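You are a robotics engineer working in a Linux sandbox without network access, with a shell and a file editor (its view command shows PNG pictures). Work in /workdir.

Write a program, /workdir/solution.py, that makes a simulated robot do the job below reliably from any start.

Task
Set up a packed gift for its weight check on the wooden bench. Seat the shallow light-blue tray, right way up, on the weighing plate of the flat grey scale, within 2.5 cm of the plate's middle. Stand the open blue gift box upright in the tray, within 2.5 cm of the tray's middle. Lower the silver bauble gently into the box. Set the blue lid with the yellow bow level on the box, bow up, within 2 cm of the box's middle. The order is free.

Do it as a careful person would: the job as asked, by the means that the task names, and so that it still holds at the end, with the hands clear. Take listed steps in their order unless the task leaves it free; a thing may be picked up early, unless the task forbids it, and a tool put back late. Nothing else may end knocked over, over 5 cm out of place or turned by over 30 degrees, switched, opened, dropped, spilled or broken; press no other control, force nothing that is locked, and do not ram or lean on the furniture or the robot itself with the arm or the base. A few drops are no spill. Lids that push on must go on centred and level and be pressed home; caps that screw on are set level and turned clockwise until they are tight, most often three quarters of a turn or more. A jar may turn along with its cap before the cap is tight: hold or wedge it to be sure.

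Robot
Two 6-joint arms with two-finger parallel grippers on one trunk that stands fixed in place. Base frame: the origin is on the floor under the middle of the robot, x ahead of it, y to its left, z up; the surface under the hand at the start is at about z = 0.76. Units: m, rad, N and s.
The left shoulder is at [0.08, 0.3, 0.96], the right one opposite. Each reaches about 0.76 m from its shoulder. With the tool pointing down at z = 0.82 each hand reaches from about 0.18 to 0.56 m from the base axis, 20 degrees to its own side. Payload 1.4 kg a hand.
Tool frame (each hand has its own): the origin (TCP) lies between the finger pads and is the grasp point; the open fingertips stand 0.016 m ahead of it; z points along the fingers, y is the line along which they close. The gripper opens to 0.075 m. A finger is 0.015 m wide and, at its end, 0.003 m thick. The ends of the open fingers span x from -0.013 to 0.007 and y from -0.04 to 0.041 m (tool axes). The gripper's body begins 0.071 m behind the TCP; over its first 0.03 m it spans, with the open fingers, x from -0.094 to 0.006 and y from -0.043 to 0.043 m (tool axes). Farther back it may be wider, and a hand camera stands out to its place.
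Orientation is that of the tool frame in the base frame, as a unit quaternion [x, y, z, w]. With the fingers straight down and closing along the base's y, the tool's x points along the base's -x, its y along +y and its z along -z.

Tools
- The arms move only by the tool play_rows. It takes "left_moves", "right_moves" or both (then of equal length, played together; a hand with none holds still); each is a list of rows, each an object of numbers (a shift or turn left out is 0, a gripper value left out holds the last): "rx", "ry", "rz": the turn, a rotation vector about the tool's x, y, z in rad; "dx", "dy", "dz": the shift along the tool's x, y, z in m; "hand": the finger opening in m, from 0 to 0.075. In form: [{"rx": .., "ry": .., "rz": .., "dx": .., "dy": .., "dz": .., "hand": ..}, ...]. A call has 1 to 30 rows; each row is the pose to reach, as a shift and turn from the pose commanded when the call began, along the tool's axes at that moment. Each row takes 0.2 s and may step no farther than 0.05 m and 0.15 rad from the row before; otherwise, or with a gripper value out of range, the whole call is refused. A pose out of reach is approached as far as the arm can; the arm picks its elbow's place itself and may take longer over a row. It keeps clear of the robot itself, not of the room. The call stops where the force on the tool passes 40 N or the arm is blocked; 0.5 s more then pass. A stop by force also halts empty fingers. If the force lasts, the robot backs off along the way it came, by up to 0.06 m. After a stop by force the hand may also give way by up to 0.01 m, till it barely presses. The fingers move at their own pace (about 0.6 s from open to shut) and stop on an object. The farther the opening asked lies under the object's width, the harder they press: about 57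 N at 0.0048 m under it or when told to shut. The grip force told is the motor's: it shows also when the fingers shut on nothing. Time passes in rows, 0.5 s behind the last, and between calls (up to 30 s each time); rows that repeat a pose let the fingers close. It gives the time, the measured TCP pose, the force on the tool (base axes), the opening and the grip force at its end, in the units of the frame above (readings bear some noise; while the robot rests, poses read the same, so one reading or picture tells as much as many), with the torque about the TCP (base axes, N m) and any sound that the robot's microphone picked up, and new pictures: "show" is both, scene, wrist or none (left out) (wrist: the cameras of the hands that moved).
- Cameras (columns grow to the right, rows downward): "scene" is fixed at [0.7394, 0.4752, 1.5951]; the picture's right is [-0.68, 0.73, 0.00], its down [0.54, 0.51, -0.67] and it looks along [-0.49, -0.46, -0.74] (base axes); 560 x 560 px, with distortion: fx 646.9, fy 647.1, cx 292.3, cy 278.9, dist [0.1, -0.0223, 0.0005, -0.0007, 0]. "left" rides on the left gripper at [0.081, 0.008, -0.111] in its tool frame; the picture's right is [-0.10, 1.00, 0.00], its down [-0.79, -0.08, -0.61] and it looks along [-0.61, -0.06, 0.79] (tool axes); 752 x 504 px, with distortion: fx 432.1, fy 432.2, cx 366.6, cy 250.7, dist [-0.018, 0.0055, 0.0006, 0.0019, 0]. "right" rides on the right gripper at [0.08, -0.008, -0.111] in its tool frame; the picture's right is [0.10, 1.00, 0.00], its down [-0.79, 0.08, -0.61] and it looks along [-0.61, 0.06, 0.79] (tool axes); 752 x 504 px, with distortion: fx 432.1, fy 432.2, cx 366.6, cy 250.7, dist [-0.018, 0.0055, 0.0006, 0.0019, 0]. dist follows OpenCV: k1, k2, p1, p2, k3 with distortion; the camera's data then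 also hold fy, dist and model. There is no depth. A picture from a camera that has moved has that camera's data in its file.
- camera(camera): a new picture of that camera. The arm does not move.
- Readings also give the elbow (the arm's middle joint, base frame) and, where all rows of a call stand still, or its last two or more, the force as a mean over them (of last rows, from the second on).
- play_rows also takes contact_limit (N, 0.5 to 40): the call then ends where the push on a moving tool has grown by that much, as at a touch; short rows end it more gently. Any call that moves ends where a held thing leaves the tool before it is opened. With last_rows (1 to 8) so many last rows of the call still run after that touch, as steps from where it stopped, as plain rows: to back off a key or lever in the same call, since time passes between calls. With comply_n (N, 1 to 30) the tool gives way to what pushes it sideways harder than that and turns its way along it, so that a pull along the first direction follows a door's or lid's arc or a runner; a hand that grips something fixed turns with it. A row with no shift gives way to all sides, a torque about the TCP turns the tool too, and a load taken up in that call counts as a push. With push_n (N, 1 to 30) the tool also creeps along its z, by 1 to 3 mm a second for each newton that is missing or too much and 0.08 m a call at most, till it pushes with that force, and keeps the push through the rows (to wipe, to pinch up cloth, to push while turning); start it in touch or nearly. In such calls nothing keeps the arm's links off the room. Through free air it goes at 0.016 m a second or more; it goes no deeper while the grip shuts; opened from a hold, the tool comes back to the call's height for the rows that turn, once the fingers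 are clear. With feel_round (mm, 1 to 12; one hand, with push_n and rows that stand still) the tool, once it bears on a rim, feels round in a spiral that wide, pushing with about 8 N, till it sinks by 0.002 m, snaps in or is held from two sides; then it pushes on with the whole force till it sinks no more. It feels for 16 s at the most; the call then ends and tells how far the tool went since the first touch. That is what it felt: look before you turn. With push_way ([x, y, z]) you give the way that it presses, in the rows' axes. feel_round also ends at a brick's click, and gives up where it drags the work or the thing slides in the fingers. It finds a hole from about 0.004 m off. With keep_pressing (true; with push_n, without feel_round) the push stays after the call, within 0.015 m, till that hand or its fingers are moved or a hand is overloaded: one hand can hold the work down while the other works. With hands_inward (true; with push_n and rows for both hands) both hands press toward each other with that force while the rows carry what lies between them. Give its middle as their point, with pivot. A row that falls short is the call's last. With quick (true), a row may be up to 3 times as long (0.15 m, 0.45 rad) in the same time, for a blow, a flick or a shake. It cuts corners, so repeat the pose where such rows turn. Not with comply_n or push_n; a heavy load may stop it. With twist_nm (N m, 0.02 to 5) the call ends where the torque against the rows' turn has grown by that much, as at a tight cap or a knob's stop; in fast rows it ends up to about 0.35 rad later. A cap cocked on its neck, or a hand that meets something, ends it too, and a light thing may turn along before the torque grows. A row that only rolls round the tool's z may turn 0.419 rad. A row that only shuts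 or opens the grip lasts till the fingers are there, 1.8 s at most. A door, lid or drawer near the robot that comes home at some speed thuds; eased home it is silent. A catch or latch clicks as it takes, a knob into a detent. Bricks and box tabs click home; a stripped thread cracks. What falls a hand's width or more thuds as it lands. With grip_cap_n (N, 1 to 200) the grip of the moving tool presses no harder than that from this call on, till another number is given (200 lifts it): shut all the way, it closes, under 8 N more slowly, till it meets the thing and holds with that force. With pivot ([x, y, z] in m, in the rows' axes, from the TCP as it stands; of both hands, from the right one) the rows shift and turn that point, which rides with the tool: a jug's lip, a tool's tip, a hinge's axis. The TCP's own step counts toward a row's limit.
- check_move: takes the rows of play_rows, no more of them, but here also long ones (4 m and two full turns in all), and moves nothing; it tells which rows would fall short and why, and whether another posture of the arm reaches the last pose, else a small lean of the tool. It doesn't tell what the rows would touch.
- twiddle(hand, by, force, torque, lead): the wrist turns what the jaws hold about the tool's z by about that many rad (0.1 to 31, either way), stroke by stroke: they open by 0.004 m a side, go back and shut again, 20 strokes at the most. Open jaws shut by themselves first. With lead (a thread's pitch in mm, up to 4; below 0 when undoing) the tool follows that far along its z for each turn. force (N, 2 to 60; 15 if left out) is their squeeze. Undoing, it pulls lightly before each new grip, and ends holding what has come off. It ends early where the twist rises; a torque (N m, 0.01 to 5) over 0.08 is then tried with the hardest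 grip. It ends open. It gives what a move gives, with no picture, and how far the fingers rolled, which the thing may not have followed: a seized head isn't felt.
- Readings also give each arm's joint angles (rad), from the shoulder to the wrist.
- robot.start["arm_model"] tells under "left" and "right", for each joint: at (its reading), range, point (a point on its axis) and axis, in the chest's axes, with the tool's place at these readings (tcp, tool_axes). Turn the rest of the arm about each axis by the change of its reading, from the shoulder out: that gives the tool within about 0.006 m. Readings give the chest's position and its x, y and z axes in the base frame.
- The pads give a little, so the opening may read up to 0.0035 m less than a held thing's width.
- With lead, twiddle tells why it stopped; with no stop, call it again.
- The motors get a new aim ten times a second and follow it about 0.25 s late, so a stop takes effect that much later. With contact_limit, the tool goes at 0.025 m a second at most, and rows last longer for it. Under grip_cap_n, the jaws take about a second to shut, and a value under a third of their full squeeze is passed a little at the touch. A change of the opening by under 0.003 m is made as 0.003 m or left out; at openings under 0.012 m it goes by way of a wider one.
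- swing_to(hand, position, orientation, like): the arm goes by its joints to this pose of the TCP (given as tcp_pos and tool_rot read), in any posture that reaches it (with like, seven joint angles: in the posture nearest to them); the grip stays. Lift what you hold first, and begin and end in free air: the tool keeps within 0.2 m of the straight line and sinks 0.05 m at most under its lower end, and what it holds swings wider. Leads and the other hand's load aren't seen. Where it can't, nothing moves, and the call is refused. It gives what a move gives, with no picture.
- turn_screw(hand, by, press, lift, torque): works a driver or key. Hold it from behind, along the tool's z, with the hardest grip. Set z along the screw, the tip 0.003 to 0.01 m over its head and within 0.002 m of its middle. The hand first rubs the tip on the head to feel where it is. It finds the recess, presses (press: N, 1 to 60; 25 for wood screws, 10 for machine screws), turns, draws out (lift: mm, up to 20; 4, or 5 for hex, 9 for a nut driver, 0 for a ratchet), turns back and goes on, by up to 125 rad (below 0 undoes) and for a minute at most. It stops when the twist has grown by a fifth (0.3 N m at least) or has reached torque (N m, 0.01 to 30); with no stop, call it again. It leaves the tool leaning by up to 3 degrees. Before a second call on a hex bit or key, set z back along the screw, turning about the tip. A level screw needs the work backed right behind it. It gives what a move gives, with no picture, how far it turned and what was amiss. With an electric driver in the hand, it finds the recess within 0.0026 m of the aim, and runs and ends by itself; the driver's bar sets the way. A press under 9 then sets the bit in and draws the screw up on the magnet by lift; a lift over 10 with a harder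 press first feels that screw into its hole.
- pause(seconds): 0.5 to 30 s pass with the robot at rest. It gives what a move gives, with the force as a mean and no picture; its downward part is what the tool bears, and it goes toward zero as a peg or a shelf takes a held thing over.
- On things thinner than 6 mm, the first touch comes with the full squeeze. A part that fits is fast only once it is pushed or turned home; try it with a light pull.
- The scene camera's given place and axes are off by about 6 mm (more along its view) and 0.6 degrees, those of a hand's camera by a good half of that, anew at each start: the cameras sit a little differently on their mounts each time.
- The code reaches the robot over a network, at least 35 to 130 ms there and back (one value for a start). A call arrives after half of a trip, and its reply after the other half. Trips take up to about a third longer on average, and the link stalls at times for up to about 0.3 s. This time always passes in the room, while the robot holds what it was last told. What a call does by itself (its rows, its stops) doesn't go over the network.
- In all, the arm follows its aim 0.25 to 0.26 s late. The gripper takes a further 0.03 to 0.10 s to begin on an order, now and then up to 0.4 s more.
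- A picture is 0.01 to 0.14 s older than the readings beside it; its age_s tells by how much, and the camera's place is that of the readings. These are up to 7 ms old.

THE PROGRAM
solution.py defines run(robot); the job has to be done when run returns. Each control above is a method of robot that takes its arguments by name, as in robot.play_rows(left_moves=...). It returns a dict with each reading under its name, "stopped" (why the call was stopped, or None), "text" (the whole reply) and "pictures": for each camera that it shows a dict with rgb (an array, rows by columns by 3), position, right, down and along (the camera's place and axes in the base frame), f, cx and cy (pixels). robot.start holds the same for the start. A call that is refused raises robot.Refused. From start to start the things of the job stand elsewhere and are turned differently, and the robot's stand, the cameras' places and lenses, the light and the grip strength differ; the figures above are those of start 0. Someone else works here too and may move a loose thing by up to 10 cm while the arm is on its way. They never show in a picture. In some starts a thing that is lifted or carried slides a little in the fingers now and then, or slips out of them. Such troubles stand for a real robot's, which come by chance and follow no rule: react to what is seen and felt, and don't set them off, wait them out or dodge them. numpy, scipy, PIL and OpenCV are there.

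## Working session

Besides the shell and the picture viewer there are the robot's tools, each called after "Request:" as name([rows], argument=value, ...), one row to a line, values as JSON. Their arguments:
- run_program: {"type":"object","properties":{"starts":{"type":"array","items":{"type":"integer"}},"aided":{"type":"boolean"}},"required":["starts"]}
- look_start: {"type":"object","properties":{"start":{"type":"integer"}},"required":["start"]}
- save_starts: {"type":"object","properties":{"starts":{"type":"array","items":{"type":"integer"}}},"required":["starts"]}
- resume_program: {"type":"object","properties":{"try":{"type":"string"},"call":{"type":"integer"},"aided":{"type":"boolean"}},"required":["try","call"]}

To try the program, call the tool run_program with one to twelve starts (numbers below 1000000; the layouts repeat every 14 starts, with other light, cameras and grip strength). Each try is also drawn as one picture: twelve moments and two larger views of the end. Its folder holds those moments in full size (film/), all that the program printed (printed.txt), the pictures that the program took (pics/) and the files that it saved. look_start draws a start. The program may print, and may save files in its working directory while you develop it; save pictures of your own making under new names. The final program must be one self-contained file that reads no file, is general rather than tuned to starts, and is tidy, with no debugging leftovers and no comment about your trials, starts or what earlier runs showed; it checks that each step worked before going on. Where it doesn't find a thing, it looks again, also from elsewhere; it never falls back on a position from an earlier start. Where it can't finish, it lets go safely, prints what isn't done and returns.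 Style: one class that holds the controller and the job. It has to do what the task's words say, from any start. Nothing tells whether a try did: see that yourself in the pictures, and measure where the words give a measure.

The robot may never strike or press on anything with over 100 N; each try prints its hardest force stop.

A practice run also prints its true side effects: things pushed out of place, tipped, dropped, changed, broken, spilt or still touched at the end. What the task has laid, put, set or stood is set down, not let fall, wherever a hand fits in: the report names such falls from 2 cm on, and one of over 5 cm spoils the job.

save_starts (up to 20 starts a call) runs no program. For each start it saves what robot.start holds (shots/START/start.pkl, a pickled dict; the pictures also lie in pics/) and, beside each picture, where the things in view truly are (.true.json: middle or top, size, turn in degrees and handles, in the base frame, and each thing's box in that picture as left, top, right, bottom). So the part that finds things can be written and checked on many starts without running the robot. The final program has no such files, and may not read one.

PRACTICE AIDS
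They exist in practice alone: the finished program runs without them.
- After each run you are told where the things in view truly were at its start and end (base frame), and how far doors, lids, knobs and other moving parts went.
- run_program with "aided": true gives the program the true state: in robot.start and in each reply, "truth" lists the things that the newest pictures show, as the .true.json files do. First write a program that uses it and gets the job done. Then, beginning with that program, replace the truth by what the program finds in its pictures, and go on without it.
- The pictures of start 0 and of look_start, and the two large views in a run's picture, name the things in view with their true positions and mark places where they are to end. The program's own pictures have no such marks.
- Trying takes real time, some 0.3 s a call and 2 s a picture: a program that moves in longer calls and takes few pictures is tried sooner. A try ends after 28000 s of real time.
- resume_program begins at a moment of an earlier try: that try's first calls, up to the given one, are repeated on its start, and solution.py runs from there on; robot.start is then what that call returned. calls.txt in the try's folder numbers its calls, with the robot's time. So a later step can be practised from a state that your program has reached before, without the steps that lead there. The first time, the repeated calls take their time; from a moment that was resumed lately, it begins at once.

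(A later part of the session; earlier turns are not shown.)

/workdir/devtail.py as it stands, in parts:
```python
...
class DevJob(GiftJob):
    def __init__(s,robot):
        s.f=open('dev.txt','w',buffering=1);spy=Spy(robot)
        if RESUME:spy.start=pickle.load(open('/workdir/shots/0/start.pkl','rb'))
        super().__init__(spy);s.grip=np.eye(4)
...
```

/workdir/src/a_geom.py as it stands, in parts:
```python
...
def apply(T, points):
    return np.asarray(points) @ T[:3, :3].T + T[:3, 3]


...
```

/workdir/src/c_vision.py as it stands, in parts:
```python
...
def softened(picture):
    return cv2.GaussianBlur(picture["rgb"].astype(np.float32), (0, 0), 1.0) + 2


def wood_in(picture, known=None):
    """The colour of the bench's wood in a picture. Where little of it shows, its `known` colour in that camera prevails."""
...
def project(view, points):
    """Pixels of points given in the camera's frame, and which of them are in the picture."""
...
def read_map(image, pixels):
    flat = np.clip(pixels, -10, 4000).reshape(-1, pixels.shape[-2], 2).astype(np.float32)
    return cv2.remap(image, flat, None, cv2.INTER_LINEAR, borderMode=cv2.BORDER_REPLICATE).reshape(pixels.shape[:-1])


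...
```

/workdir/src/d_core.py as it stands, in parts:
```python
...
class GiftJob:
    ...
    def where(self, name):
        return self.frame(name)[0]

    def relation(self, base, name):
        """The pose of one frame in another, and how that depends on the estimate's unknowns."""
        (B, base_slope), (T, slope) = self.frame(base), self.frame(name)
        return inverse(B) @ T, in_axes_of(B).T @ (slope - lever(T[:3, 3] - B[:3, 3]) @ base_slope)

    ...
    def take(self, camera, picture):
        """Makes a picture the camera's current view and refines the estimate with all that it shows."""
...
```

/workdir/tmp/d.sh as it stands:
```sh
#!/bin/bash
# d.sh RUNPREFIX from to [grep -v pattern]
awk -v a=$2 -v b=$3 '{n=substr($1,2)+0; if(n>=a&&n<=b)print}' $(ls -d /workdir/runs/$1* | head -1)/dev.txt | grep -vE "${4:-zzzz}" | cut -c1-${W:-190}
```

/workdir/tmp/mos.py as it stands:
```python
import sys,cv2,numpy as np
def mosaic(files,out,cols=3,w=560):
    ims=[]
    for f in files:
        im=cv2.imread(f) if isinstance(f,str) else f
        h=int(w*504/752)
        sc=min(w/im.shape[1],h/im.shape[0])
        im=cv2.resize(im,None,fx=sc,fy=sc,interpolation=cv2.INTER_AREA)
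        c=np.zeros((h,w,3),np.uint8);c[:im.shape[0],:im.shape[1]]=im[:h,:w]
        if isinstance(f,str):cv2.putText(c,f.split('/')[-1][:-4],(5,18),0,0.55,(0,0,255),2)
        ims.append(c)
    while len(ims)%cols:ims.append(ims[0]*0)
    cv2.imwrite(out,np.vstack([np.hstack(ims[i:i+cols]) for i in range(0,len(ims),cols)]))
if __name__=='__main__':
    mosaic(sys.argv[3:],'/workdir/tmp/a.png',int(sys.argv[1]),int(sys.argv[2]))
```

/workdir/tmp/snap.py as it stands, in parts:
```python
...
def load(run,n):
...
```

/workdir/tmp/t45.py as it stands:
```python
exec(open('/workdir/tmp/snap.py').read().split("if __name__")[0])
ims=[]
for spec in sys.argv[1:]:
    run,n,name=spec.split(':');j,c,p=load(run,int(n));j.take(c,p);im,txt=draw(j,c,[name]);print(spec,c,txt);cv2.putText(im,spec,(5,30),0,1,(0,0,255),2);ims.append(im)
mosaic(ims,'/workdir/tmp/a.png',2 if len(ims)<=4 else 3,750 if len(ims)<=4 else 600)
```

```bash
cd /workdir; W=200 tmp/d.sh 029_start33 255 345 'PLAN none|truth (scale|bauble)|in hand'
```

```text
#255 SURVEY
#256 look scene pic 3  lid:61/0/1.00/0.98/s3 tray:38/2/0.86/0.38/s1 (box:5/0/0.83/0.54) scale:58/0/0.88/0.49/s6
#257 look left pic 4  (tray:11/0/0.73/0.91) box:33/0/0.97/0.93/s1 scale:26/0/0.90/0.78/s1
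#258 look right pic 5  (box:17/0/0.83/0.83) (scale:16/0/1.00/0.64)
#258    truth tray [0.669, 0.032, 0.784] [0.778, 0.79] -89.0 0 est [677.6  30.  778.3] yaw 90.4 lean 0.3
#258    truth box [0.668, 0.022, 0.828] [0.78, 0.877] 91.0 0 est [672.2  16.3 778.4] yaw 91.1 lean 0.8
#258    truth lid [0.678, 0.029, 0.901] [0.847, 0.954] 179.0 17 est [672.3  21.7 876.3] yaw 178.8 lean 11.9
#258 placed {'bauble', 'box'} bauble [ -1.1 -11.4  -0. ] 0.1 box [-13.7   5.5  -1.9] 0.5
#258 PLAN lid left tilt 66>78 hd 5>7 at [-14.  -1.] seat [-1. -1.  0.] c1.41
#258 PICK lid left [666.4  24.  917.5]
#260 glide left 447 to [630.  22. 964.] top 980 err [ 0.6 -0.4  4.4 -0.4 -0.5  0.5] F [-4.7, 1.7, 0.6] gap 0.0459
#261 look scene pic 6  lid:57/0/0.98/0.98/s2 tray:40/2/0.91/0.40/s1 (box:5/0/0.83/0.53) scale:57/0/0.98/0.55/s6
#262 look left pic 7  lid:64/6/0.91/0.80/s19
#262    truth lid [0.678, 0.029, 0.901] [0.847, 0.954] 179.0 17 est [671.7  21.8 875.8] yaw 179.3 lean 16.6
#263 glide left 45 to [666.  29. 947.] top 968 err [ 0.4  0.5 -1.8  0.3  0.2 -0.3] F [-1.3, 0.5, 0.1] gap 0.0459
#263 settle 1 calls miss 0.7 [-0.4 -0.5  1.8 -0.3 -0.2  0.3]
#264 look scene pic 8  lid:40/0/0.90/0.91/s1 tray:39/2/0.89/0.36/s1 (scale:46/0/0.96/0.23)
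#265 look left pic 9  lid:67/0/1.00/0.90/s0
#265    truth lid [0.678, 0.029, 0.901] [0.847, 0.954] 179.0 17 est [671.6  21.9 875.7] yaw 179.3 lean 16.7
#266 glide left 28 to [666.  29. 916.] top 945 err [-0.4  1.1  1.7 -0.1  0.2  0.1] F [0.0, -0.5, 2.0] gap 0.0459
#268 settle 3 calls miss 1.0 [-0.4  0.1  1.2 -0.   1.1 -0.1]
#269 look scene pic 10  lid:39/0/0.90/0.84/s1 tray:41/2/0.93/0.36/s1 scale:44/0/0.96/0.35/s6
#270 look left pic 11  lid:89/2/0.96/0.49/s19 box:50/2/0.96/0.28/s2
#270    truth lid [0.678, 0.029, 0.901] [0.847, 0.954] 179.0 17 est [671.9  21.8 876.3] yaw 179.2 lean 16.5
#272 settle 2 calls miss 0.8 [ 0.1 -1.   0.7  0.3 -0.1  0. ]
#273 look scene pic 12  lid:39/0/0.93/0.87/s2 tray:38/2/0.86/0.37/s1 (box:5/0/0.83/0.55) scale:46/0/0.96/0.35/s6
#274 look left pic 13  lid:98/0/0.99/0.56/s6 (box:41/1/0.98/0.10)
#274    truth lid [0.678, 0.029, 0.901] [0.847, 0.954] 179.0 17 est [671.9  22.  876.3] yaw 179.2 lean 16.4
#275 fingers left 0.0 {'grip_cap_n': 25} -> 0.0174 26.1 
#276 glide left 20 to [667.  28. 938.] top 938 err [-2.3  1.5 -5.7  0.5  0.9 -0.1] F [0.0, 0.3, -2.3] gap 0.0174
#277 look scene pic 14  lid:44/0/0.98/0.98/s0 tray:40/2/0.89/0.32/s1 (box:7/0/0.88/0.73) scale:46/0/0.96/0.70/s5
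#278 look left pic 15  lid:121/0/0.87/0.63/s2
#278    truth lid [0.677, 0.03, 0.914] [0.861, 0.967] 179.0 17 est [670.3  23.2 890. ] yaw 179.0 lean 16.8
#278 WAY tilt 78 hd 6 seat [-1. -1.  0.] c0.01
#279 glide left 27 to [665.  29. 958.] top 958 err [-0.7  1.2 -1.8  0.3  0.1 -0.1] F [2.3, -0.9, -1.9] gap 0.0174
#280 glide left 45 to [640.  29. 948.] top 957 err [ 1.1  1.6 -2.3  0.4  0.6 -0.3] F [-0.4, 0.4, 0.9] gap 0.0174
#281 look scene pic 16  lid:51/1/0.94/0.93/s1 tray:43/2/0.91/0.33/s1 (box:16/0/0.55/0.38) scale:43/0/1.00/0.70/s5
#282 look left pic 17  lid:168/0/0.92/0.63/s4
#284 glide right 278 to [ 507. -149. 1041.] top 1041 err [-1.3 -3.2  2.4  0.1 -0.3 -0.4] F [-2.6, -0.5, -1.1] gap 0.0751
#285 look scene pic 18  lid:52/1/0.96/0.95/s1 tray:44/2/0.94/0.38/s1 (box:19/0/0.66/0.38) scale:43/0/1.00/0.70/s4
#286 look right pic 19  lid:52/0/0.93/0.81/s3 (box:96/16/0.91/0.89) scale:48/0/0.98/0.74/s10 (bauble:16/0/0.84/0.63)
#286 seek_near box True
#286    truth box [0.668, 0.022, 0.828] [0.78, 0.877] 91.0 0 est [660.5  10.5 776.5] yaw 90.8 lean 5.8
#286    truth lid [0.659, 0.034, 0.933] [0.889, 0.977] -179.0 11 est [661.3  29.6 907.1] yaw -179.3 lean 10.8
#286    rel lid [ 7.6  5.7 61.2] yaw -0.8 lean 11.0 doubt 1.3
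#287 glide left 11 to [642.  35. 945.] top 945 err [-1.2 -1.4 -0.1  0.7  0.  -0.2] F [0.4, -0.3, -2.9] gap 0.0174
#287 settle 1 calls miss 0.7 [ 1.   0.4 -0.7 -0.7 -0.   0.2]
#288 look scene pic 20  lid:49/1/0.95/0.98/s9 tray:45/2/0.94/0.43/s1 (box:17/0/0.35/0.60) scale:42/0/1.00/0.40/s3
#289 look right pic 21  lid:52/2/0.93/0.85/s3 box:62/2/0.58/0.88/s3 scale:48/0/0.98/0.74/s5 (bauble:7/0/0.37/0.20)
#289    truth lid [0.656, 0.032, 0.931] [0.886, 0.977] -179.0 13 est [657.3  25.1 906. ] yaw -178.9 lean 13.3
#290 settle 1 calls miss 0.9 [ 0.9  1.2  1.2 -0.3  0.4  0.2]
#291 look scene pic 22  lid:48/1/0.93/0.98/s1 tray:44/2/0.92/0.44/s1 (box:19/0/0.39/0.53) scale:43/0/1.00/0.40/s4
#292 look right pic 23  lid:51/2/0.91/0.85/s2 box:62/1/0.58/0.91/s2 scale:48/0/0.98/0.74/s3 (bauble:8/0/0.47/0.28)
#292    truth lid [0.657, 0.035, 0.931] [0.886, 0.977] -178.0 13 est [658.5  27.7 906.2] yaw -178.5 lean 13.7
#299 settle 7 calls miss 1.6 [-1.5 -0.  -1.9  1.  -0.4  0.1]
#300 look scene pic 24  lid:48/1/0.97/0.98/s1 tray:44/1/0.94/0.82/s12 (box:15/0/0.31/0.55) scale:48/0/0.96/0.40/s4
#301 look right pic 25  lid:45/0/0.92/0.87/s4 box:67/2/0.74/0.90/s13 scale:36/0/0.92/0.70/s2
#301    truth lid [0.66, 0.037, 0.91] [0.863, 0.956] -178.0 14 est [660.8  29.1 884.6] yaw -178.0 lean 14.6
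#304 settle 3 calls miss 0.9 [-0.4  0.2 -0.9  1.2 -0.2  0.2]
#305 look scene pic 26  lid:48/1/0.97/0.95/s6 tray:45/1/0.96/0.74/s11 (box:15/0/0.31/0.52) scale:46/0/0.94/0.40/s4
#306 look right pic 27  lid:47/0/0.94/0.87/s4 box:69/2/0.77/0.89/s10 scale:37/0/0.95/0.85/s4
#306    truth lid [0.66, 0.037, 0.909] [0.862, 0.956] -178.0 14 est [660.6  29.4 884.1] yaw -178.1 lean 14.7
#308 settle 2 calls miss 0.8 [-0.3 -0.7 -0.3  1.   0.1  0. ]
#309 look scene pic 28  lid:48/1/0.95/0.95/s0 tray:44/1/0.94/0.74/s9 (box:17/0/0.36/0.59) scale:44/0/0.94/0.40/s2
#310 look right pic 29  lid:46/0/0.94/0.89/s3 box:65/2/0.77/0.92/s13 scale:35/0/0.95/0.88/s3
#310    truth lid [0.658, 0.035, 0.909] [0.862, 0.955] -178.0 14 est [659.2  27.9 884. ] yaw -178.0 lean 14.3
#311 glide left 17 to [652.  21. 920.] top 921 err [-0.1  2.5 -0.   0.1  0.   0.6] F [-5.1, 3.4, 0.8] gap 0.017
#313 glide left 30 to [659.  11. 901.] top 920 err [ 3.  -1.5 14.4 -1.3 -2.2  0.5] F [-6.0, 3.8, 1.2] gap 0.017
#314 look scene pic 30  lid:44/3/0.93/0.92/s7 tray:46/0/1.00/0.79/s9 (box:6/0/1.00/0.86)
#315 look right pic 31  lid:40/1/0.89/0.85/s12 tray:47/0/1.00/0.70/s2 box:59/0/0.82/0.94/s19 scale:20/0/1.00/0.91/s2
#315    truth lid [0.68, 0.015, 0.902] [0.865, 0.939] -179.0 6 est [680.2  11.7 876.9] yaw -178.9 lean 6.7
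#315 FIT_IN lid False
#316 glide left 36 to [655.  15. 949.] top 949 err [-3.  -2.  -6.5  0.4  1.1 -0.1] F [5.5, -4.1, -0.2] gap 0.017
#319 settle 4 calls miss 0.9 [ 1.3  0.3  1.4 -1.3  0.3 -0. ]
#320 look scene pic 32  lid:52/2/0.93/0.94/s6 tray:47/0/1.00/0.80/s1 (box:18/0/0.67/0.50) (scale:13/0/0.93/0.65) (bauble:8/0/1.00/0.40)
#321 look right pic 33  lid:52/0/0.91/0.87/s3 tray:49/0/1.00/0.70/s2 box:88/0/0.88/0.87/s3 scale:30/0/1.00/0.85/s1 (bauble:11/0/1.00/0.55)
#321    truth lid [0.67, 0.014, 0.933] [0.89, 0.976] 178.0 10 est [671.8   9.7 907.6] yaw 177.7 lean 10.6
#322 settle 1 calls miss 0.9 [ 0.4  0.8  1.4 -1.2  1.1 -0. ]
#323 look scene pic 34  lid:52/1/0.94/0.93/s3 tray:47/0/1.00/0.80/s1 (box:16/0/0.59/0.53) (scale:13/0/0.87/0.70) (bauble:6/0/1.00/0.40)
#324 look right pic 35  lid:54/0/0.92/0.81/s2 tray:49/0/1.00/0.70/s1 box:97/0/0.96/0.91/s3 scale:30/0/1.00/0.85/s1 (bauble:12/0/0.86/0.75)
#324    truth lid [0.671, 0.016, 0.935] [0.892, 0.979] 178.0 11 est [673.8  11.1 910.2] yaw 177.9 lean 11.1
#326 settle 2 calls miss 0.6 [ 0.7  0.  -0.   0.  -0.5 -0. ]
#327 look scene pic 36  lid:47/1/0.93/0.95/s1 tray:46/0/1.00/0.70/s1 (box:12/0/0.44/0.73) (scale:11/0/0.92/0.06)
#328 look right pic 37  lid:45/0/0.88/0.78/s2 tray:49/0/1.00/0.70/s1 box:75/0/0.99/0.91/s2 scale:26/0/1.00/0.85/s1
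#328    truth lid [0.674, 0.019, 0.911] [0.868, 0.955] 178.0 10 est [675.4  13.8 886.6] yaw 178.0 lean 10.8
#329 glide left 16 to [668.   7. 925.] top 925 err [-2.   3.4 -5.2  0.7  0.8  0.1] F [-5.4, 4.8, 0.1] gap 0.017
#331 glide left 27 to [675.  -2. 906.] top 920 err [ 3.5  0.  10.4 -0.8 -1.4  0.7] F [-6.7, 4.8, 0.8] gap 0.017
#332 look scene pic 38  lid:51/2/0.97/0.98/s3 tray:59/2/0.95/0.68/s4 scale:26/0/1.00/0.46/s1
#333 look right pic 39  lid:34/5/0.86/0.86/s1 tray:39/0/1.00/0.40/s1 box:50/0/1.00/0.98/s3 scale:32/0/1.00/0.79/s1
#333    truth lid [0.696, 0.003, 0.901] [0.873, 0.929] 178.0 1 est [694.4   1.4 876.1] yaw 178.0 lean 1.5
#333 FIT_IN lid False
#334 glide left 41 to [664.   8. 949.] top 949 err [-1.4  2.5 -1.9  0.4  0.5  0.4] F [5.9, -3.8, -1.7] gap 0.017
#335 settle 2 calls miss 0.3 [-0.4  0.  -0.1  0.2  0.1  0.3]
#336 look scene pic 40  lid:52/1/0.94/0.93/s1 tray:48/0/1.00/0.70/s3 (box:16/0/0.62/0.39) (scale:7/0/0.88/0.53)
#337 look right pic 41  lid:52/0/0.98/0.86/s3 tray:45/0/1.00/0.70/s1 box:97/0/0.97/0.90/s3 scale:34/0/1.00/0.82/s3 (bauble:13/0/0.87/0.86)
#337    truth lid [0.682, 0.01, 0.937] [0.892, 0.981] 179.0 11 est [683.9   5.1 911.7] yaw 178.9 lean 11.4
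#338 settle 1 calls miss 0.9 [-0.   0.3 -1.4 -0.3 -0.6  0.1]
#339 look scene pic 42  lid:50/1/0.95/0.93/s4 tray:47/0/1.00/0.70/s2 (box:8/0/0.31/0.59) (scale:22/2/0.92/0.07)
#340 look right pic 43  lid:44/2/0.90/0.85/s2 tray:50/0/1.00/0.70/s1 box:76/0/1.00/0.90/s1 scale:31/0/1.00/0.85/s2
#340    truth lid [0.683, 0.01, 0.913] [0.87, 0.955] 179.0 10 est [685.    5.  887.5] yaw 178.8 lean 10.5
#343 settle 3 calls miss 0.9 [ 1.  -0.1  0.5 -0.2 -0.9 -0.1]
#344 look scene pic 44  lid:48/1/0.92/0.95/s1 tray:47/0/1.00/0.70/s1 (box:7/0/0.27/0.59) (scale:9/0/0.90/0.07)
#345 look right pic 45  lid:43/1/0.90/0.87/s2 tray:50/0/1.00/0.70/s1 box:74/0/1.00/0.90/s1 scale:30/0/0.97/0.85/s2
#345    truth lid [0.683, 0.013, 0.91] [0.868, 0.953] 179.0 10 est [685.1   7.9 885.4] yaw 179.2 lean 10.4
```

View /workdir/runs/029_start33/film.png

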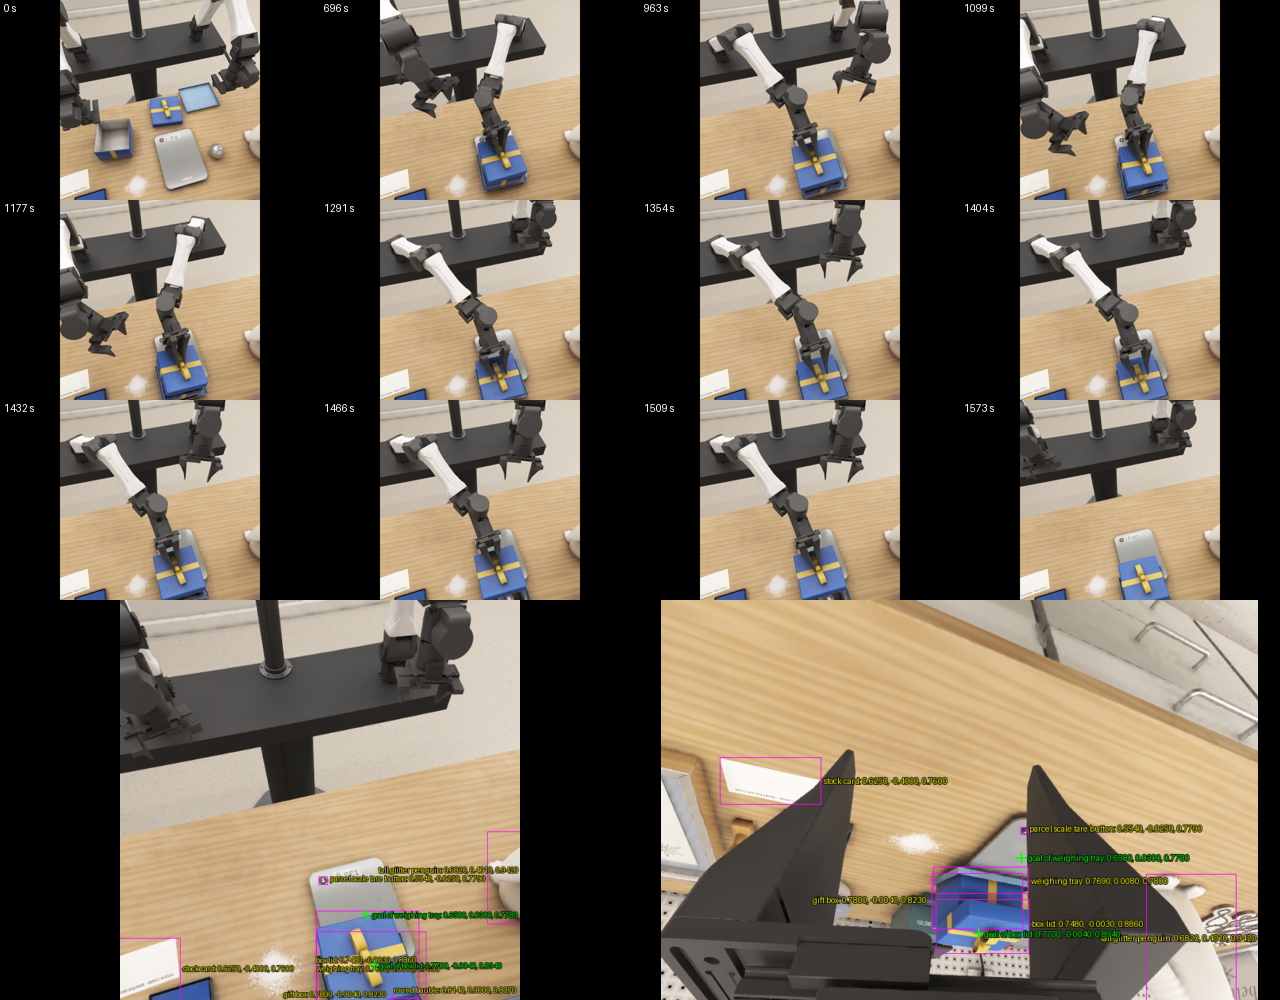

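```bash
cd /workdir; cat tmp/off.py; cat tmp/tr.py; OMP_NUM_THREADS=1 python3 tmp/t45.py 029_start33:285:tray 029_start33:286:box 029_start33:315:lid 029_start33:333:lid
```

```text
import time,sys,pickle,json,numpy as np,cv2,glob
sys.path.insert(0,'/workdir/tmp')
from mos import mosaic
np.set_printoptions(precision=2,suppress=True,linewidth=200)
exec(compile(''.join(open(f).read() for f in sorted(glob.glob('/workdir/src/*.py'))),'all','exec'))
NAMES={'weighing tray':'tray','gift box':'box','box lid':'lid','parcel scale':'scale','round bauble':'bauble'}
def truth_poses(truth):
    out={}
    for t in truth:
        if t['name'] in NAMES and 'centre' in t:
            n=NAMES[t['name']];c=t['centre']
            out[n]=flat_pose(c[0],c[1],t['foot_top_z'][0]+(0.03 if n=='bauble' else 0),np.radians(t['yaw']))
    return out
def start_truth(i):
    return truth_poses(sum((json.load(open(f'/workdir/shots/{j}/pics/000_{c}.true.json'))['things'] for c in('scene','left','right') for j in range(i%14,60,14)),[]))
def start_job(i):
    s=pickle.load(open(f'/workdir/shots/{i}/start.pkl','rb'));j=GiftJob(SimpleNamespace(start=s))
    for c in ('scene','left','right'):j.take(c,s['pictures'][c])
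    for n in ('scale','box','tray','lid','bauble'):j.seek(n)
    return j
def wire(im,view,pts,sc,col):
    if pts[:,2].min()>0.01:
        cv2.polylines(im,[cv2.convexHull(((project(view,pts)[0]+0.5)*sc).astype(np.int32))],True,col,1,cv2.LINE_AA)
import pickle,sys,glob,numpy as np,re
# trace of true tray/box places over calls
for run in sys.argv[1:]:
  for d in sorted(glob.glob('/workdir/runs/'+run)):
    L=pickle.load(open(d+'/log.pkl','rb'));ev={}
    for l in open(d+'/dev.txt'):
        m=re.match(r'#(\d+) (PLAN \w+|FIT_IN \w+ \w+|fingers \w+ 0\.0[1-9]|SAY .{25})',l)
        if m:ev.setdefault(int(m[1]),[]).append(m[2].replace('fingers','open').replace(' 0.0',' '))
    out=[];last={};pan=None
    for i,(n,k,o) in enumerate(L,1):
        for t in o.get('truth') or ():
            if t['name']=='parcel scale':pan=np.array(t['centre'][:2])+[0.018,0]
            if t['name'] in('weighing tray','gift box') and 'centre' in t and pan is not None:
                p=(np.array(t['centre'][:2])-pan)*1000;c=t['name'][0]
                if np.abs(p).max()<40 and t['foot_top_z'][0]<0.7815 and (c not in last or np.abs(p-last[c]).max()>1.5):last[c]=p;out.append('#%d %s(%.0f,%.0f,%.0f°)'%(i,'T' if c=='w' else 'B',*p,(t['yaw']+45)%90-45))
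        out+=['[%d %s]'%(i,e) for e in ev.get(i,())]
    print(d[-12:],*out,'\n')Traceback (most recent call last):
  File "/workdir/tmp/t45.py", line 4, in <module>
    run,n,name=spec.split(':');j,c,p=load(run,int(n));j.take(c,p);im,txt=draw(j,c,[name]);print(spec,c,txt);cv2.putText(im,spec,(5,30),0,1,(0,0,255),2);ims.append(im)
                                     ~~~~^^^^^^^^^^^^
  File "<string>", line 7, in load
FileNotFoundError: [Errno 2] No such file or directory: '/workdir/runs/029_start33/snap000scene.pkl'
```

View /workdir/tmp/a.png

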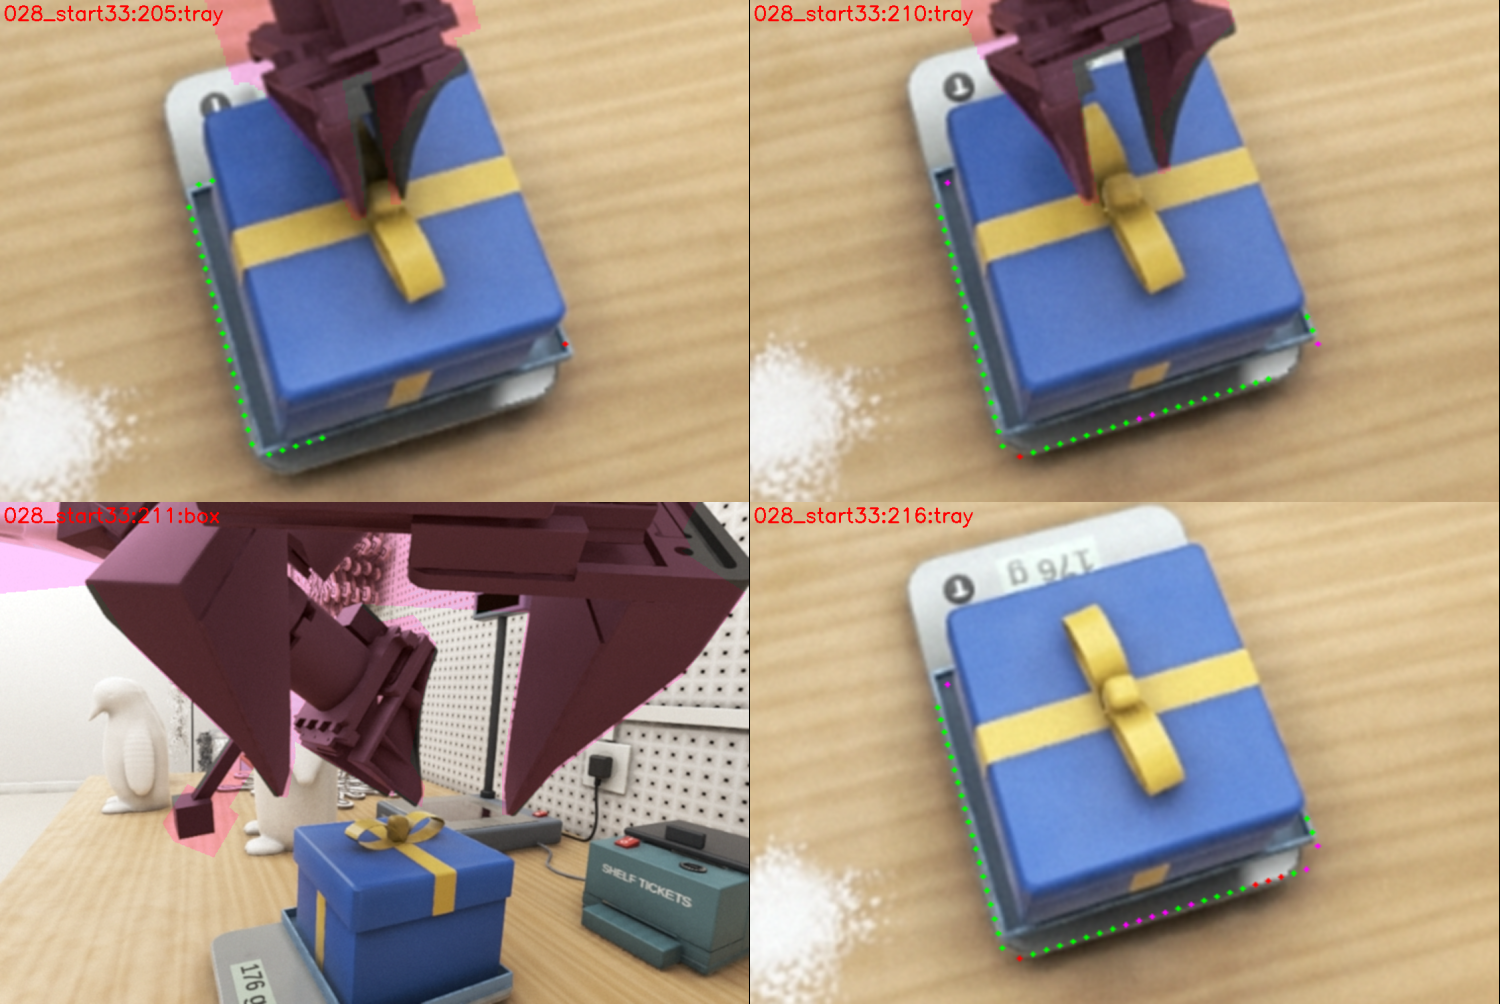

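```bash
cd /workdir; cp runs/028_start33/snap000*.pkl runs/029_start33/; sed -i "s#open('/workdir/shots/0/start.pkl','rb'))\$#open('/workdir/shots/%s/start.pkl'%RESUME[0].split('start')[1],'rb'))#" devtail.py; grep -n "shots" devtail.py; OMP_NUM_THREADS=1 python3 tmp/t45.py 029_start33:285:tray 029_start33:286:box 029_start33:315:lid 029_start33:333:lid; python3 tmp/tr.py 029_start33
```

```text
20:        if RESUME:spy.start=pickle.load(open('/workdir/shots/%s/start.pkl'%RESUME[0].split('start')[1],'rb'))
029_start33:285:tray scene  tray:44/2/0.94/0.13/0.26
029_start33:286:box right  (box:96/16/0.91/0.24/0.88)
029_start33:315:lid right  lid:40/0/0.89/0.16/0.86
029_start33:333:lid right  lid:34/5/0.86/0.12/0.85
/029_start33 #5 T(11,2,1°) #5 B(10,-8,1°) #43 B(12,-10,0°) #47 T(12,0,0°) #56 T(17,-4,-1°) #56 B(16,-14,-2°) #57 T(23,-8,-2°) #57 B(22,-18,-3°) #58 T(27,-11,-2°) #58 B(27,-22,-3°) #75 T(32,-15,-1°) #75 B(34,-27,-2°) #76 T(35,-16,-1°) #76 B(37,-29,-1°) #91 T(39,-18,-1°) [258 PLAN lid] [315 FIT_IN lid False] [333 FIT_IN lid False] [350 FIT_IN lid True] [352 open left 3] [362 PLAN lid] [395 FIT_IN lid True] [397 open right 3] [407 PLAN lid] 
```

View /workdir/tmp/a.png

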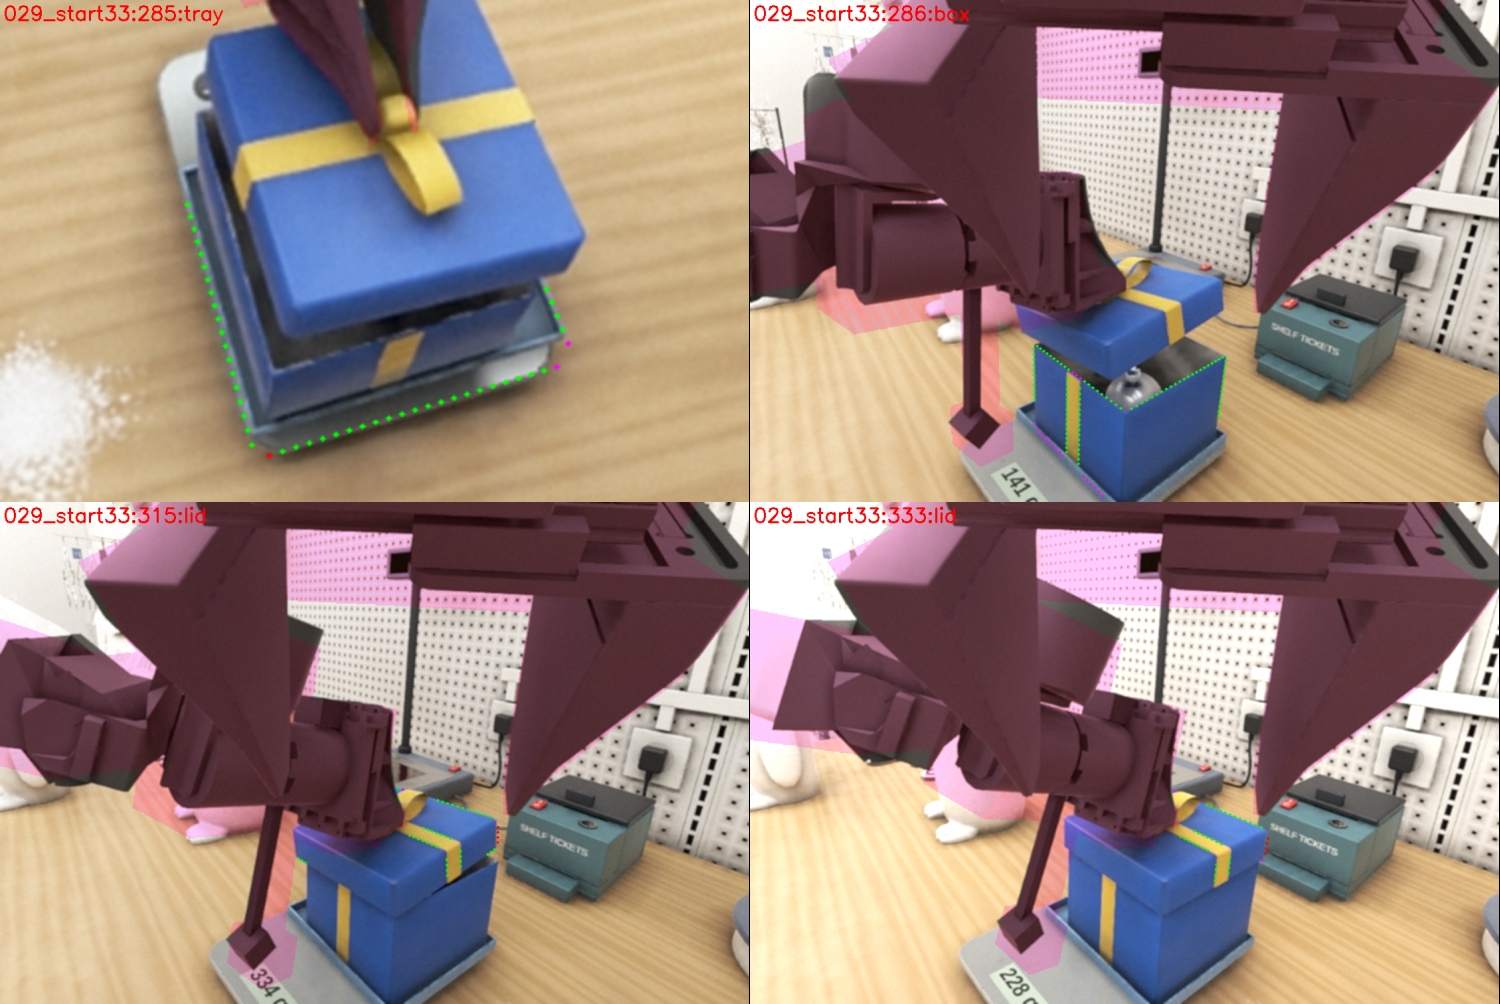

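```bash
cd /workdir; W=170 tmp/d.sh 029_start33 346 440 'PLAN none|truth (scale|bauble)|in hand|settle|look' | head -70
```

```text
#346 glide left 16 to [677.  -0. 925.] top 925 err [ 0.3  0.1 -5.3  0.6  0.4 -0. ] F [-4.9, 4.1, 0.5] gap 0.017
#348 glide left 25 to [685.  -9. 906.] top 920 err [ 0.6 -0.4 -2.7  0.1  0.1  0.3] F [-8.0, 6.0, 0.3] gap 0.017
#350    truth lid [0.703, -0.003, 0.887] [0.861, 0.914] 179.0 0 est [701.8  -3.7 862.5] yaw 179.1 lean 0.2
#350 FIT_IN lid True
#350 CENTRE before [-46.4  22.6  -0. ]
#350 CENTRE after [-46.4  22.6  -0. ]
#351 glide left 13 to [687.  -9. 890.] top 903 err [ 1.7 -1.4  2.4 -0.3 -0.4 -0. ] F [-6.2, 4.3, 0.7] gap 0.017
#352 fingers left 0.036000000000000004 {} -> 0.0363 0.2 
#353 glide left 35 to [689.  -9. 927.] top 927 err [ 1.8 -0.7  3.6 -0.7 -0.8  0.1] F [5.6, -3.6, -1.3] gap 0.0363
#355 SURVEY
#357 glide right 278 to [ 270. -270.  980.] top 1044 err [ 1.6  1.1 -0.8  0.3  0.   0.2] F [-1.0, 0.0, 1.0] gap 0.0751
#359 glide left 520 to [270. 270. 980.] top 980 err [ 1.2 -0.7  0.6  0.1 -0.1  0.1] F [-1.1, -0.4, -1.4] gap 0.0751
#362    truth tray [0.704, 0.008, 0.784] [0.778, 0.79] -91.0 0 est [702.9   6.  778.7] yaw 89.4 lean 0.2
#362    truth box [0.705, -0.004, 0.828] [0.78, 0.877] 89.0 0 est [703.3  -5.2 780.8] yaw 89.5 lean 0.2
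#362    truth lid [0.706, -0.004, 0.877] [0.851, 0.903] 180.0 0 est [704.6  -4.9 851.6] yaw 179.6 lean 0.3
#362 placed {'bauble', 'box'} bauble [ -1.1 -11.3  -0. ] 0.1 box [-11.1  -0.5   0. ] 0.0
#362 PLAN lid right tilt 69>69 hd 5>5 at [-14.  -1.] seat [ 1. -1.  0.] c1.35
#362 PICK lid right [691.   -6.  893.6]
#364 glide right 474 to [654.  -9. 938.] top 979 err [ 1.4  0.1  4.1  0.4 -0.4 -0.3] F [-5.9, -4.0, -0.2] gap 0.0459
#366    truth lid [0.706, -0.004, 0.877] [0.851, 0.903] 180.0 0 est [704.6  -4.9 851.6] yaw 179.6 lean 0.3
#366    rel lid [ 0.2 -1.5  0.5] yaw 0.1 lean 0.2 doubt 0.7
#367 glide right 40 to [691.  -6. 924.] top 943 err [ 0.4  0.1  0.9  0.3 -0.4 -0.1] F [-7.8, -3.5, -0.2] gap 0.0459
#369    truth lid [0.706, -0.004, 0.877] [0.851, 0.903] 180.0 0 est [704.5  -5.  851.7] yaw 179.5 lean 0.1
#369    rel lid [ 0.2 -1.5  0.6] yaw 0.1 lean 0.1 doubt 0.7
#370 glide right 32 to [691.  -6. 894.] top 926 err [-0.2 -0.6 -1.  -0.2  0.  -0. ] F [6.9, 4.4, 1.3] gap 0.0459
#372    truth lid [0.706, -0.004, 0.877] [0.851, 0.903] 180.0 0 est [704.6  -4.9 851.8] yaw 179.5 lean 0.1
#372    rel lid [ 0.1 -1.6  0.6] yaw 0.1 lean 0.1 doubt 0.7
#373 fingers right 0.0 {'grip_cap_n': 25} -> 0.017 25.4 
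#374 glide right 20 to [690.  -6. 911.] top 911 err [-1.5 -0.9 -7.5 -0.6  1.1 -0. ] F [3.5, 1.7, -2.1] gap 0.017
#376    truth lid [0.704, -0.005, 0.887] [0.859, 0.916] 180.0 1 est [703.9  -5.4 864.8] yaw 179.5 lean 0.7
#376 WAY tilt 69 hd 5 seat [ 1. -1.  0.] c0.18
#377 glide right 28 to [690.  -7. 933.] top 933 err [-0.6 -0.9 -4.1 -0.2  0.6 -0. ] F [-0.4, -0.1, -3.2] gap 0.017
#378 glide right 34 to [676. -19. 949.] top 949 err [ 0.6  0.1  2.7 -0.1  0.3  0.3] F [5.1, 3.4, -1.1] gap 0.017
#382 glide left 294 to [ 531.  152. 1035.] top 1035 err [ 2.2  1.8  0.7 -0.1 -0.1 -0.1] F [-7.1, 0.5, -3.5] gap 0.0751
#384    truth box [0.703, -0.006, 0.828] [0.78, 0.877] 90.0 0 est [702.   -6.5 781.1] yaw 89.2 lean 0.2
#384    truth lid [0.693, -0.014, 0.937] [0.894, 0.98] 179.0 10 est [694.9 -12.7 912. ] yaw 179.0 lean 10.4
#384    rel lid [-6.4  6.5 60.5] yaw -0.2 lean 10.3 doubt 0.6
#386    truth lid [0.693, -0.014, 0.937] [0.894, 0.98] 179.0 10 est [695.  -12.9 912. ] yaw 179.0 lean 10.4
#387 glide right 25 to [675. -20. 925.] top 950 err [-1.2  0.8  2.   0.1 -0.   0.1] F [-0.3, -0.1, 2.5] gap 0.017
#390    truth lid [0.692, -0.016, 0.915] [0.87, 0.959] 179.0 11 est [693.9 -13.8 889.7] yaw 178.6 lean 11.6
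#391 glide right 16 to [686. -10. 925.] top 928 err [-0.3 -1.7 -3.2 -0.1  0.3 -0.2] F [-5.7, -4.4, 0.3] gap 0.017
#393 glide right 27 to [694.  -2. 906.] top 922 err [-0.2 -1.1 -2.3  0.2  0.1  0. ] F [-9.0, -4.7, -0.3] gap 0.017
#395    truth lid [0.71, -0.002, 0.89] [0.863, 0.916] 179.0 1 est [708.3  -3.4 864.3] yaw 179.0 lean 0.4
#395 FIT_IN lid True
#395 CENTRE before [-51.2  21.2  -0. ]
#395 CENTRE after [-51.2  21.2  -0. ]
#396 glide right 15 to [693.  -3. 889.] top 904 err [ 0.7 -0.1  2.4  0.1 -0.2 -0. ] F [-2.1, -1.6, 1.2] gap 0.017
#397 fingers right 0.036000000000000004 {} -> 0.0363 0.0 
#398 glide right 36 to [695.  -3. 927.] top 927 err [ 2.3 -0.2  1.7  0.3 -0.4 -0.1] F [-1.4, -0.8, -1.8] gap 0.0363
#400 SURVEY
#402 glide left 296 to [270. 270. 980.] top 1036 err [ 1.5 -1.3 -1.5  0.  -0.2 -0.2] F [0.1, -0.7, 1.0] gap 0.0751
#404 glide right 516 to [ 270. -270.  980.] top 980 err [ 0.1 -0.5 -2.9 -0.2  0.3 -0.1] F [-1.1, 0.1, -1.2] gap 0.0751
#407    truth tray [0.708, 0.01, 0.784] [0.778, 0.79] -91.0 0 est [707.    7.4 778.7] yaw 88.8 lean 0.2
#407    truth box [0.71, -0.003, 0.828] [0.78, 0.877] 89.0 0 est [708.1  -5.1 780.7] yaw 88.8 lean 0.2
#407    truth lid [0.71, -0.003, 0.877] [0.851, 0.903] 179.0 0 est [708.9  -5.  851.8] yaw 178.4 lean 0.1
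#407 placed {'bauble', 'box'} bauble [ -1.1 -11.3  -0. ] 0.1 box [-12.5  -1.4   0. ] 0.0
#407 PLAN lid right tilt 73>73 hd 4>5 at [-14.  -1.] seat [ 1. -1.  0.] c2.34
#407 PICK lid right [695.3  -5.9 892.5]
#409 glide right 480 to [657.  -9. 934.] top 978 err [ 1.2  1.3 10.9  0.6 -1.   0.4] F [-3.2, -1.1, 1.8] gap 0.0474
#411    truth lid [0.71, -0.003, 0.877] [0.851, 0.903] 179.0 0 est [708.9  -4.9 851.7] yaw 178.4 lean 0.0
#411    rel lid [ 0.2 -1.   0.7] yaw -0.4 lean 0.2 doubt 0.9
#412 glide right 43 to [695.  -6. 922.] top 946 err [-0.9 -1.1  0.5  0.2 -0.3 -0.1] F [-6.6, -4.1, -0.4] gap 0.0474
#414    truth lid [0.71, -0.003, 0.877] [0.851, 0.903] 179.0 0 est [708.9  -4.9 851.7] yaw 178.5 lean 0.1
#414    rel lid [ 0.2 -1.   0.6] yaw -0.4 lean 0.2 doubt 0.9
#415 glide right 32 to [695.  -6. 892.] top 924 err [-1.3  1.5 -1.7 -0.1 -0.1  0.1] F [0.1, 0.5, 2.1] gap 0.0474
#419    truth lid [0.71, -0.003, 0.877] [0.851, 0.903] 179.0 0 est [709.   -4.9 851.7] yaw 178.4 lean 0.1
#419    rel lid [-0.4 -1.7  0.6] yaw -0.3 lean 0.3 doubt 0.6
#420 fingers right 0.0 {'grip_cap_n': 25} -> 0.0174 26.7 
#421 glide right 20 to [695.  -6. 912.] top 912 err [-0.2 -1.1 -6.1 -0.4  0.7 -0. ] F [-0.1, 0.2, -3.1] gap 0.0174
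#423    truth lid [0.709, -0.004, 0.889] [0.861, 0.917] 179.0 1 est [709.9  -5.7 867.6] yaw 178.6 lean 1.2
```

```bash
cd /workdir; cat tmp/t41.py; cat > tmp/t46.py <<'EOF'
exec(open('/workdir/tmp/snap.py').read().split("if __name__")[0])
np.set_printoptions(precision=2,linewidth=250)
j,c,p=load('028_start33',205);j.take(c,p);T=j.relation('scene','tray')[0]
for n in (205,210,216):
    j,c,p=load('028_start33',n);j.take(c,p);v=j.views[c]
    light=np.log(softened(p)[...,1]/wood_in(p)[1]).astype(np.float32)
    for x in (-0.06,0,0.06):
      for s in (-1,1):
        a=project(v,apply(T,np.array([[x,s*0.07,0.0],[x,s*0.071,0]])))[0]
        if (j.where('tray')@[x,s*0.07,0,1])[0]<0.67:continue
        d=a[1]-a[0];d/=np.linalg.norm(d);L=a[0]+np.arange(-10,16)[:,None]*d
        print(n,x,'cool ',(read_map(v.cool,L[None])[0]*100).round().astype(int));print(n,x,'light',(read_map(light,L[None])[0]*100).round().astype(int))
EOF
OMP_NUM_THREADS=1 python3 tmp/t46.py
```

```text
# regression: old (logged) against new fits
exec(open('/workdir/tmp/snap.py').read().split("if __name__")[0])
import re
tot={}
for run in sys.argv[1:]:
    d=sorted(glob.glob(f'/workdir/runs/{run}*'))[0]
    for l in open(d+'/dev.txt'):
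        m=re.match(r'#(\d+) look (\w+)',l)
        if not(m and int(m[1])):continue
        n=int(m[1])
        if m[2]=='scene' and n%3:continue
        j,c,p=load(run,n);j.take(c,p);v=j.views[c]
        old={a:(int(b),int(g),float(s),int(u)) for a,b,g,s,u in re.findall(r' (\w+):(\d+)/(\d+)/([\d.]+)/[-\d.]+/s(\d+)',l)}
        for name in ('tray','box','lid'):
            f=v.seen.get(name);new=f and (f.count,f.against,round(f.share,2),round(f.surprise));o=old.get(name)
            t=tot.setdefault(name,np.zeros(4));t+=[bool(o),bool(new),o[0] if o and new else 0,new[0] if o and new else 0]
            if bool(o)!=bool(new) or o and (abs(o[3]-new[3])>8 or abs(o[0]-new[0])>0.2*o[0]+3):
                g=f or j.best_fit(v,name)
                print(run,n,c,name,'old',o,'new',new or g and '(%d/%d/%.2f/%.2f)'%(g.count,g.against,g.share,g.hue),flush=True)
print(tot)
205 -0.06 cool  [ 40  37  34  30  27  24  25  28  29  26  20  13   7   3   1  -1  -3  -5 -10 -18 -32 -46 -52 -50 -48 -48]
205 -0.06 light [ -97  -95  -91  -86  -81  -78  -80  -88  -94  -94  -95 -100 -102  -99  -94  -88  -83  -80  -81  -90 -106 -119 -117 -103  -89  -76]
205 0 cool  [-70 -76 -74 -69 -61 -52 -41 -28 -11   2   7   5   2  -1  -2  -2  -3  -5  -9 -14 -23 -38 -52 -58 -57 -53]
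205 0 light [ -44  -43  -43  -44  -44  -48  -59  -80  -97 -104 -113 -123 -126 -123 -117 -110 -103  -97  -93  -94 -105 -125 -138 -135 -124 -110]
205 0.06 cool  [ 32  27  23  21  20  22  24  24  19  11   4   1   0   0   0   0   0   0  -2  -7 -16 -28 -37 -42 -43 -45]
205 0.06 light [-87 -84 -77 -71 -64 -61 -61 -64 -62 -50 -33 -19 -11  -6  -1   3   6   4  -8 -29 -55 -76 -84 -83 -77 -69]
210 -0.06 cool  [ 43  34  29  26  23  20  20  21  23  21  17  11   6   1  -1  -2  -3  -5 -10 -18 -31 -46 -53 -53 -50 -48]
210 -0.06 light [ -91  -89  -88  -87  -84  -81  -80  -86  -96  -98  -96  -99 -103 -102  -97  -90  -84  -81  -81  -90 -107 -121 -119 -106  -92  -78]
210 0 cool  [ 19 -14 -39 -57 -65 -62 -55 -44 -25  -6   5   7   4   1  -1  -2  -4  -7 -11 -17 -25 -39 -52 -56 -53 -50]
210 0 light [ -80  -63  -48  -40  -38  -38  -46  -64  -85  -95 -104 -117 -125 -123 -116 -110 -105 -100  -95  -94 -105 -127 -141 -137 -122 -106]
210 0.06 cool  [ 40  32  26  22  19  19  20  21  19  13   6   2   0   0   0   0   0   0  -2  -7 -16 -28 -38 -43 -45 -46]
210 0.06 light [-84 -82 -80 -76 -70 -66 -65 -67 -67 -59 -42 -27 -16  -9  -4   1   4   3  -9 -30 -55 -74 -84 -84 -79 -70]
216 -0.06 cool  [ 40  31  26  24  21  18  17  18  20  18  14  10   6   2  -1  -3  -5  -8 -13 -21 -34 -47 -53 -53 -51 -50]
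216 -0.06 light [ -92  -91  -92  -92  -89  -85  -83  -89  -99 -100  -98 -101 -105 -105 -100  -93  -86  -82  -82  -91 -109 -124 -122 -110  -96  -83]
216 0 cool  [ 18 -16 -42 -61 -69 -66 -58 -47 -29  -9   2   4   2  -2  -4  -6  -7  -9 -12 -18 -26 -39 -52 -55 -52 -49]
216 0 light [ -84  -66  -51  -43  -41  -42  -49  -68  -89  -99 -107 -121 -130 -129 -123 -116 -110 -104  -99  -98 -109 -129 -143 -140 -127 -111]
216 0.06 cool  [ 37  29  23  20  17  17  18  19  17  11   5   0  -1  -2  -2  -2  -2  -3  -4  -9 -18 -30 -40 -45 -46 -46]
216 0.06 light [-87 -84 -82 -78 -73 -69 -69 -71 -71 -62 -46 -31 -21 -14  -7  -2   1   0 -12 -34 -59 -79 -87 -87 -81 -73]
```

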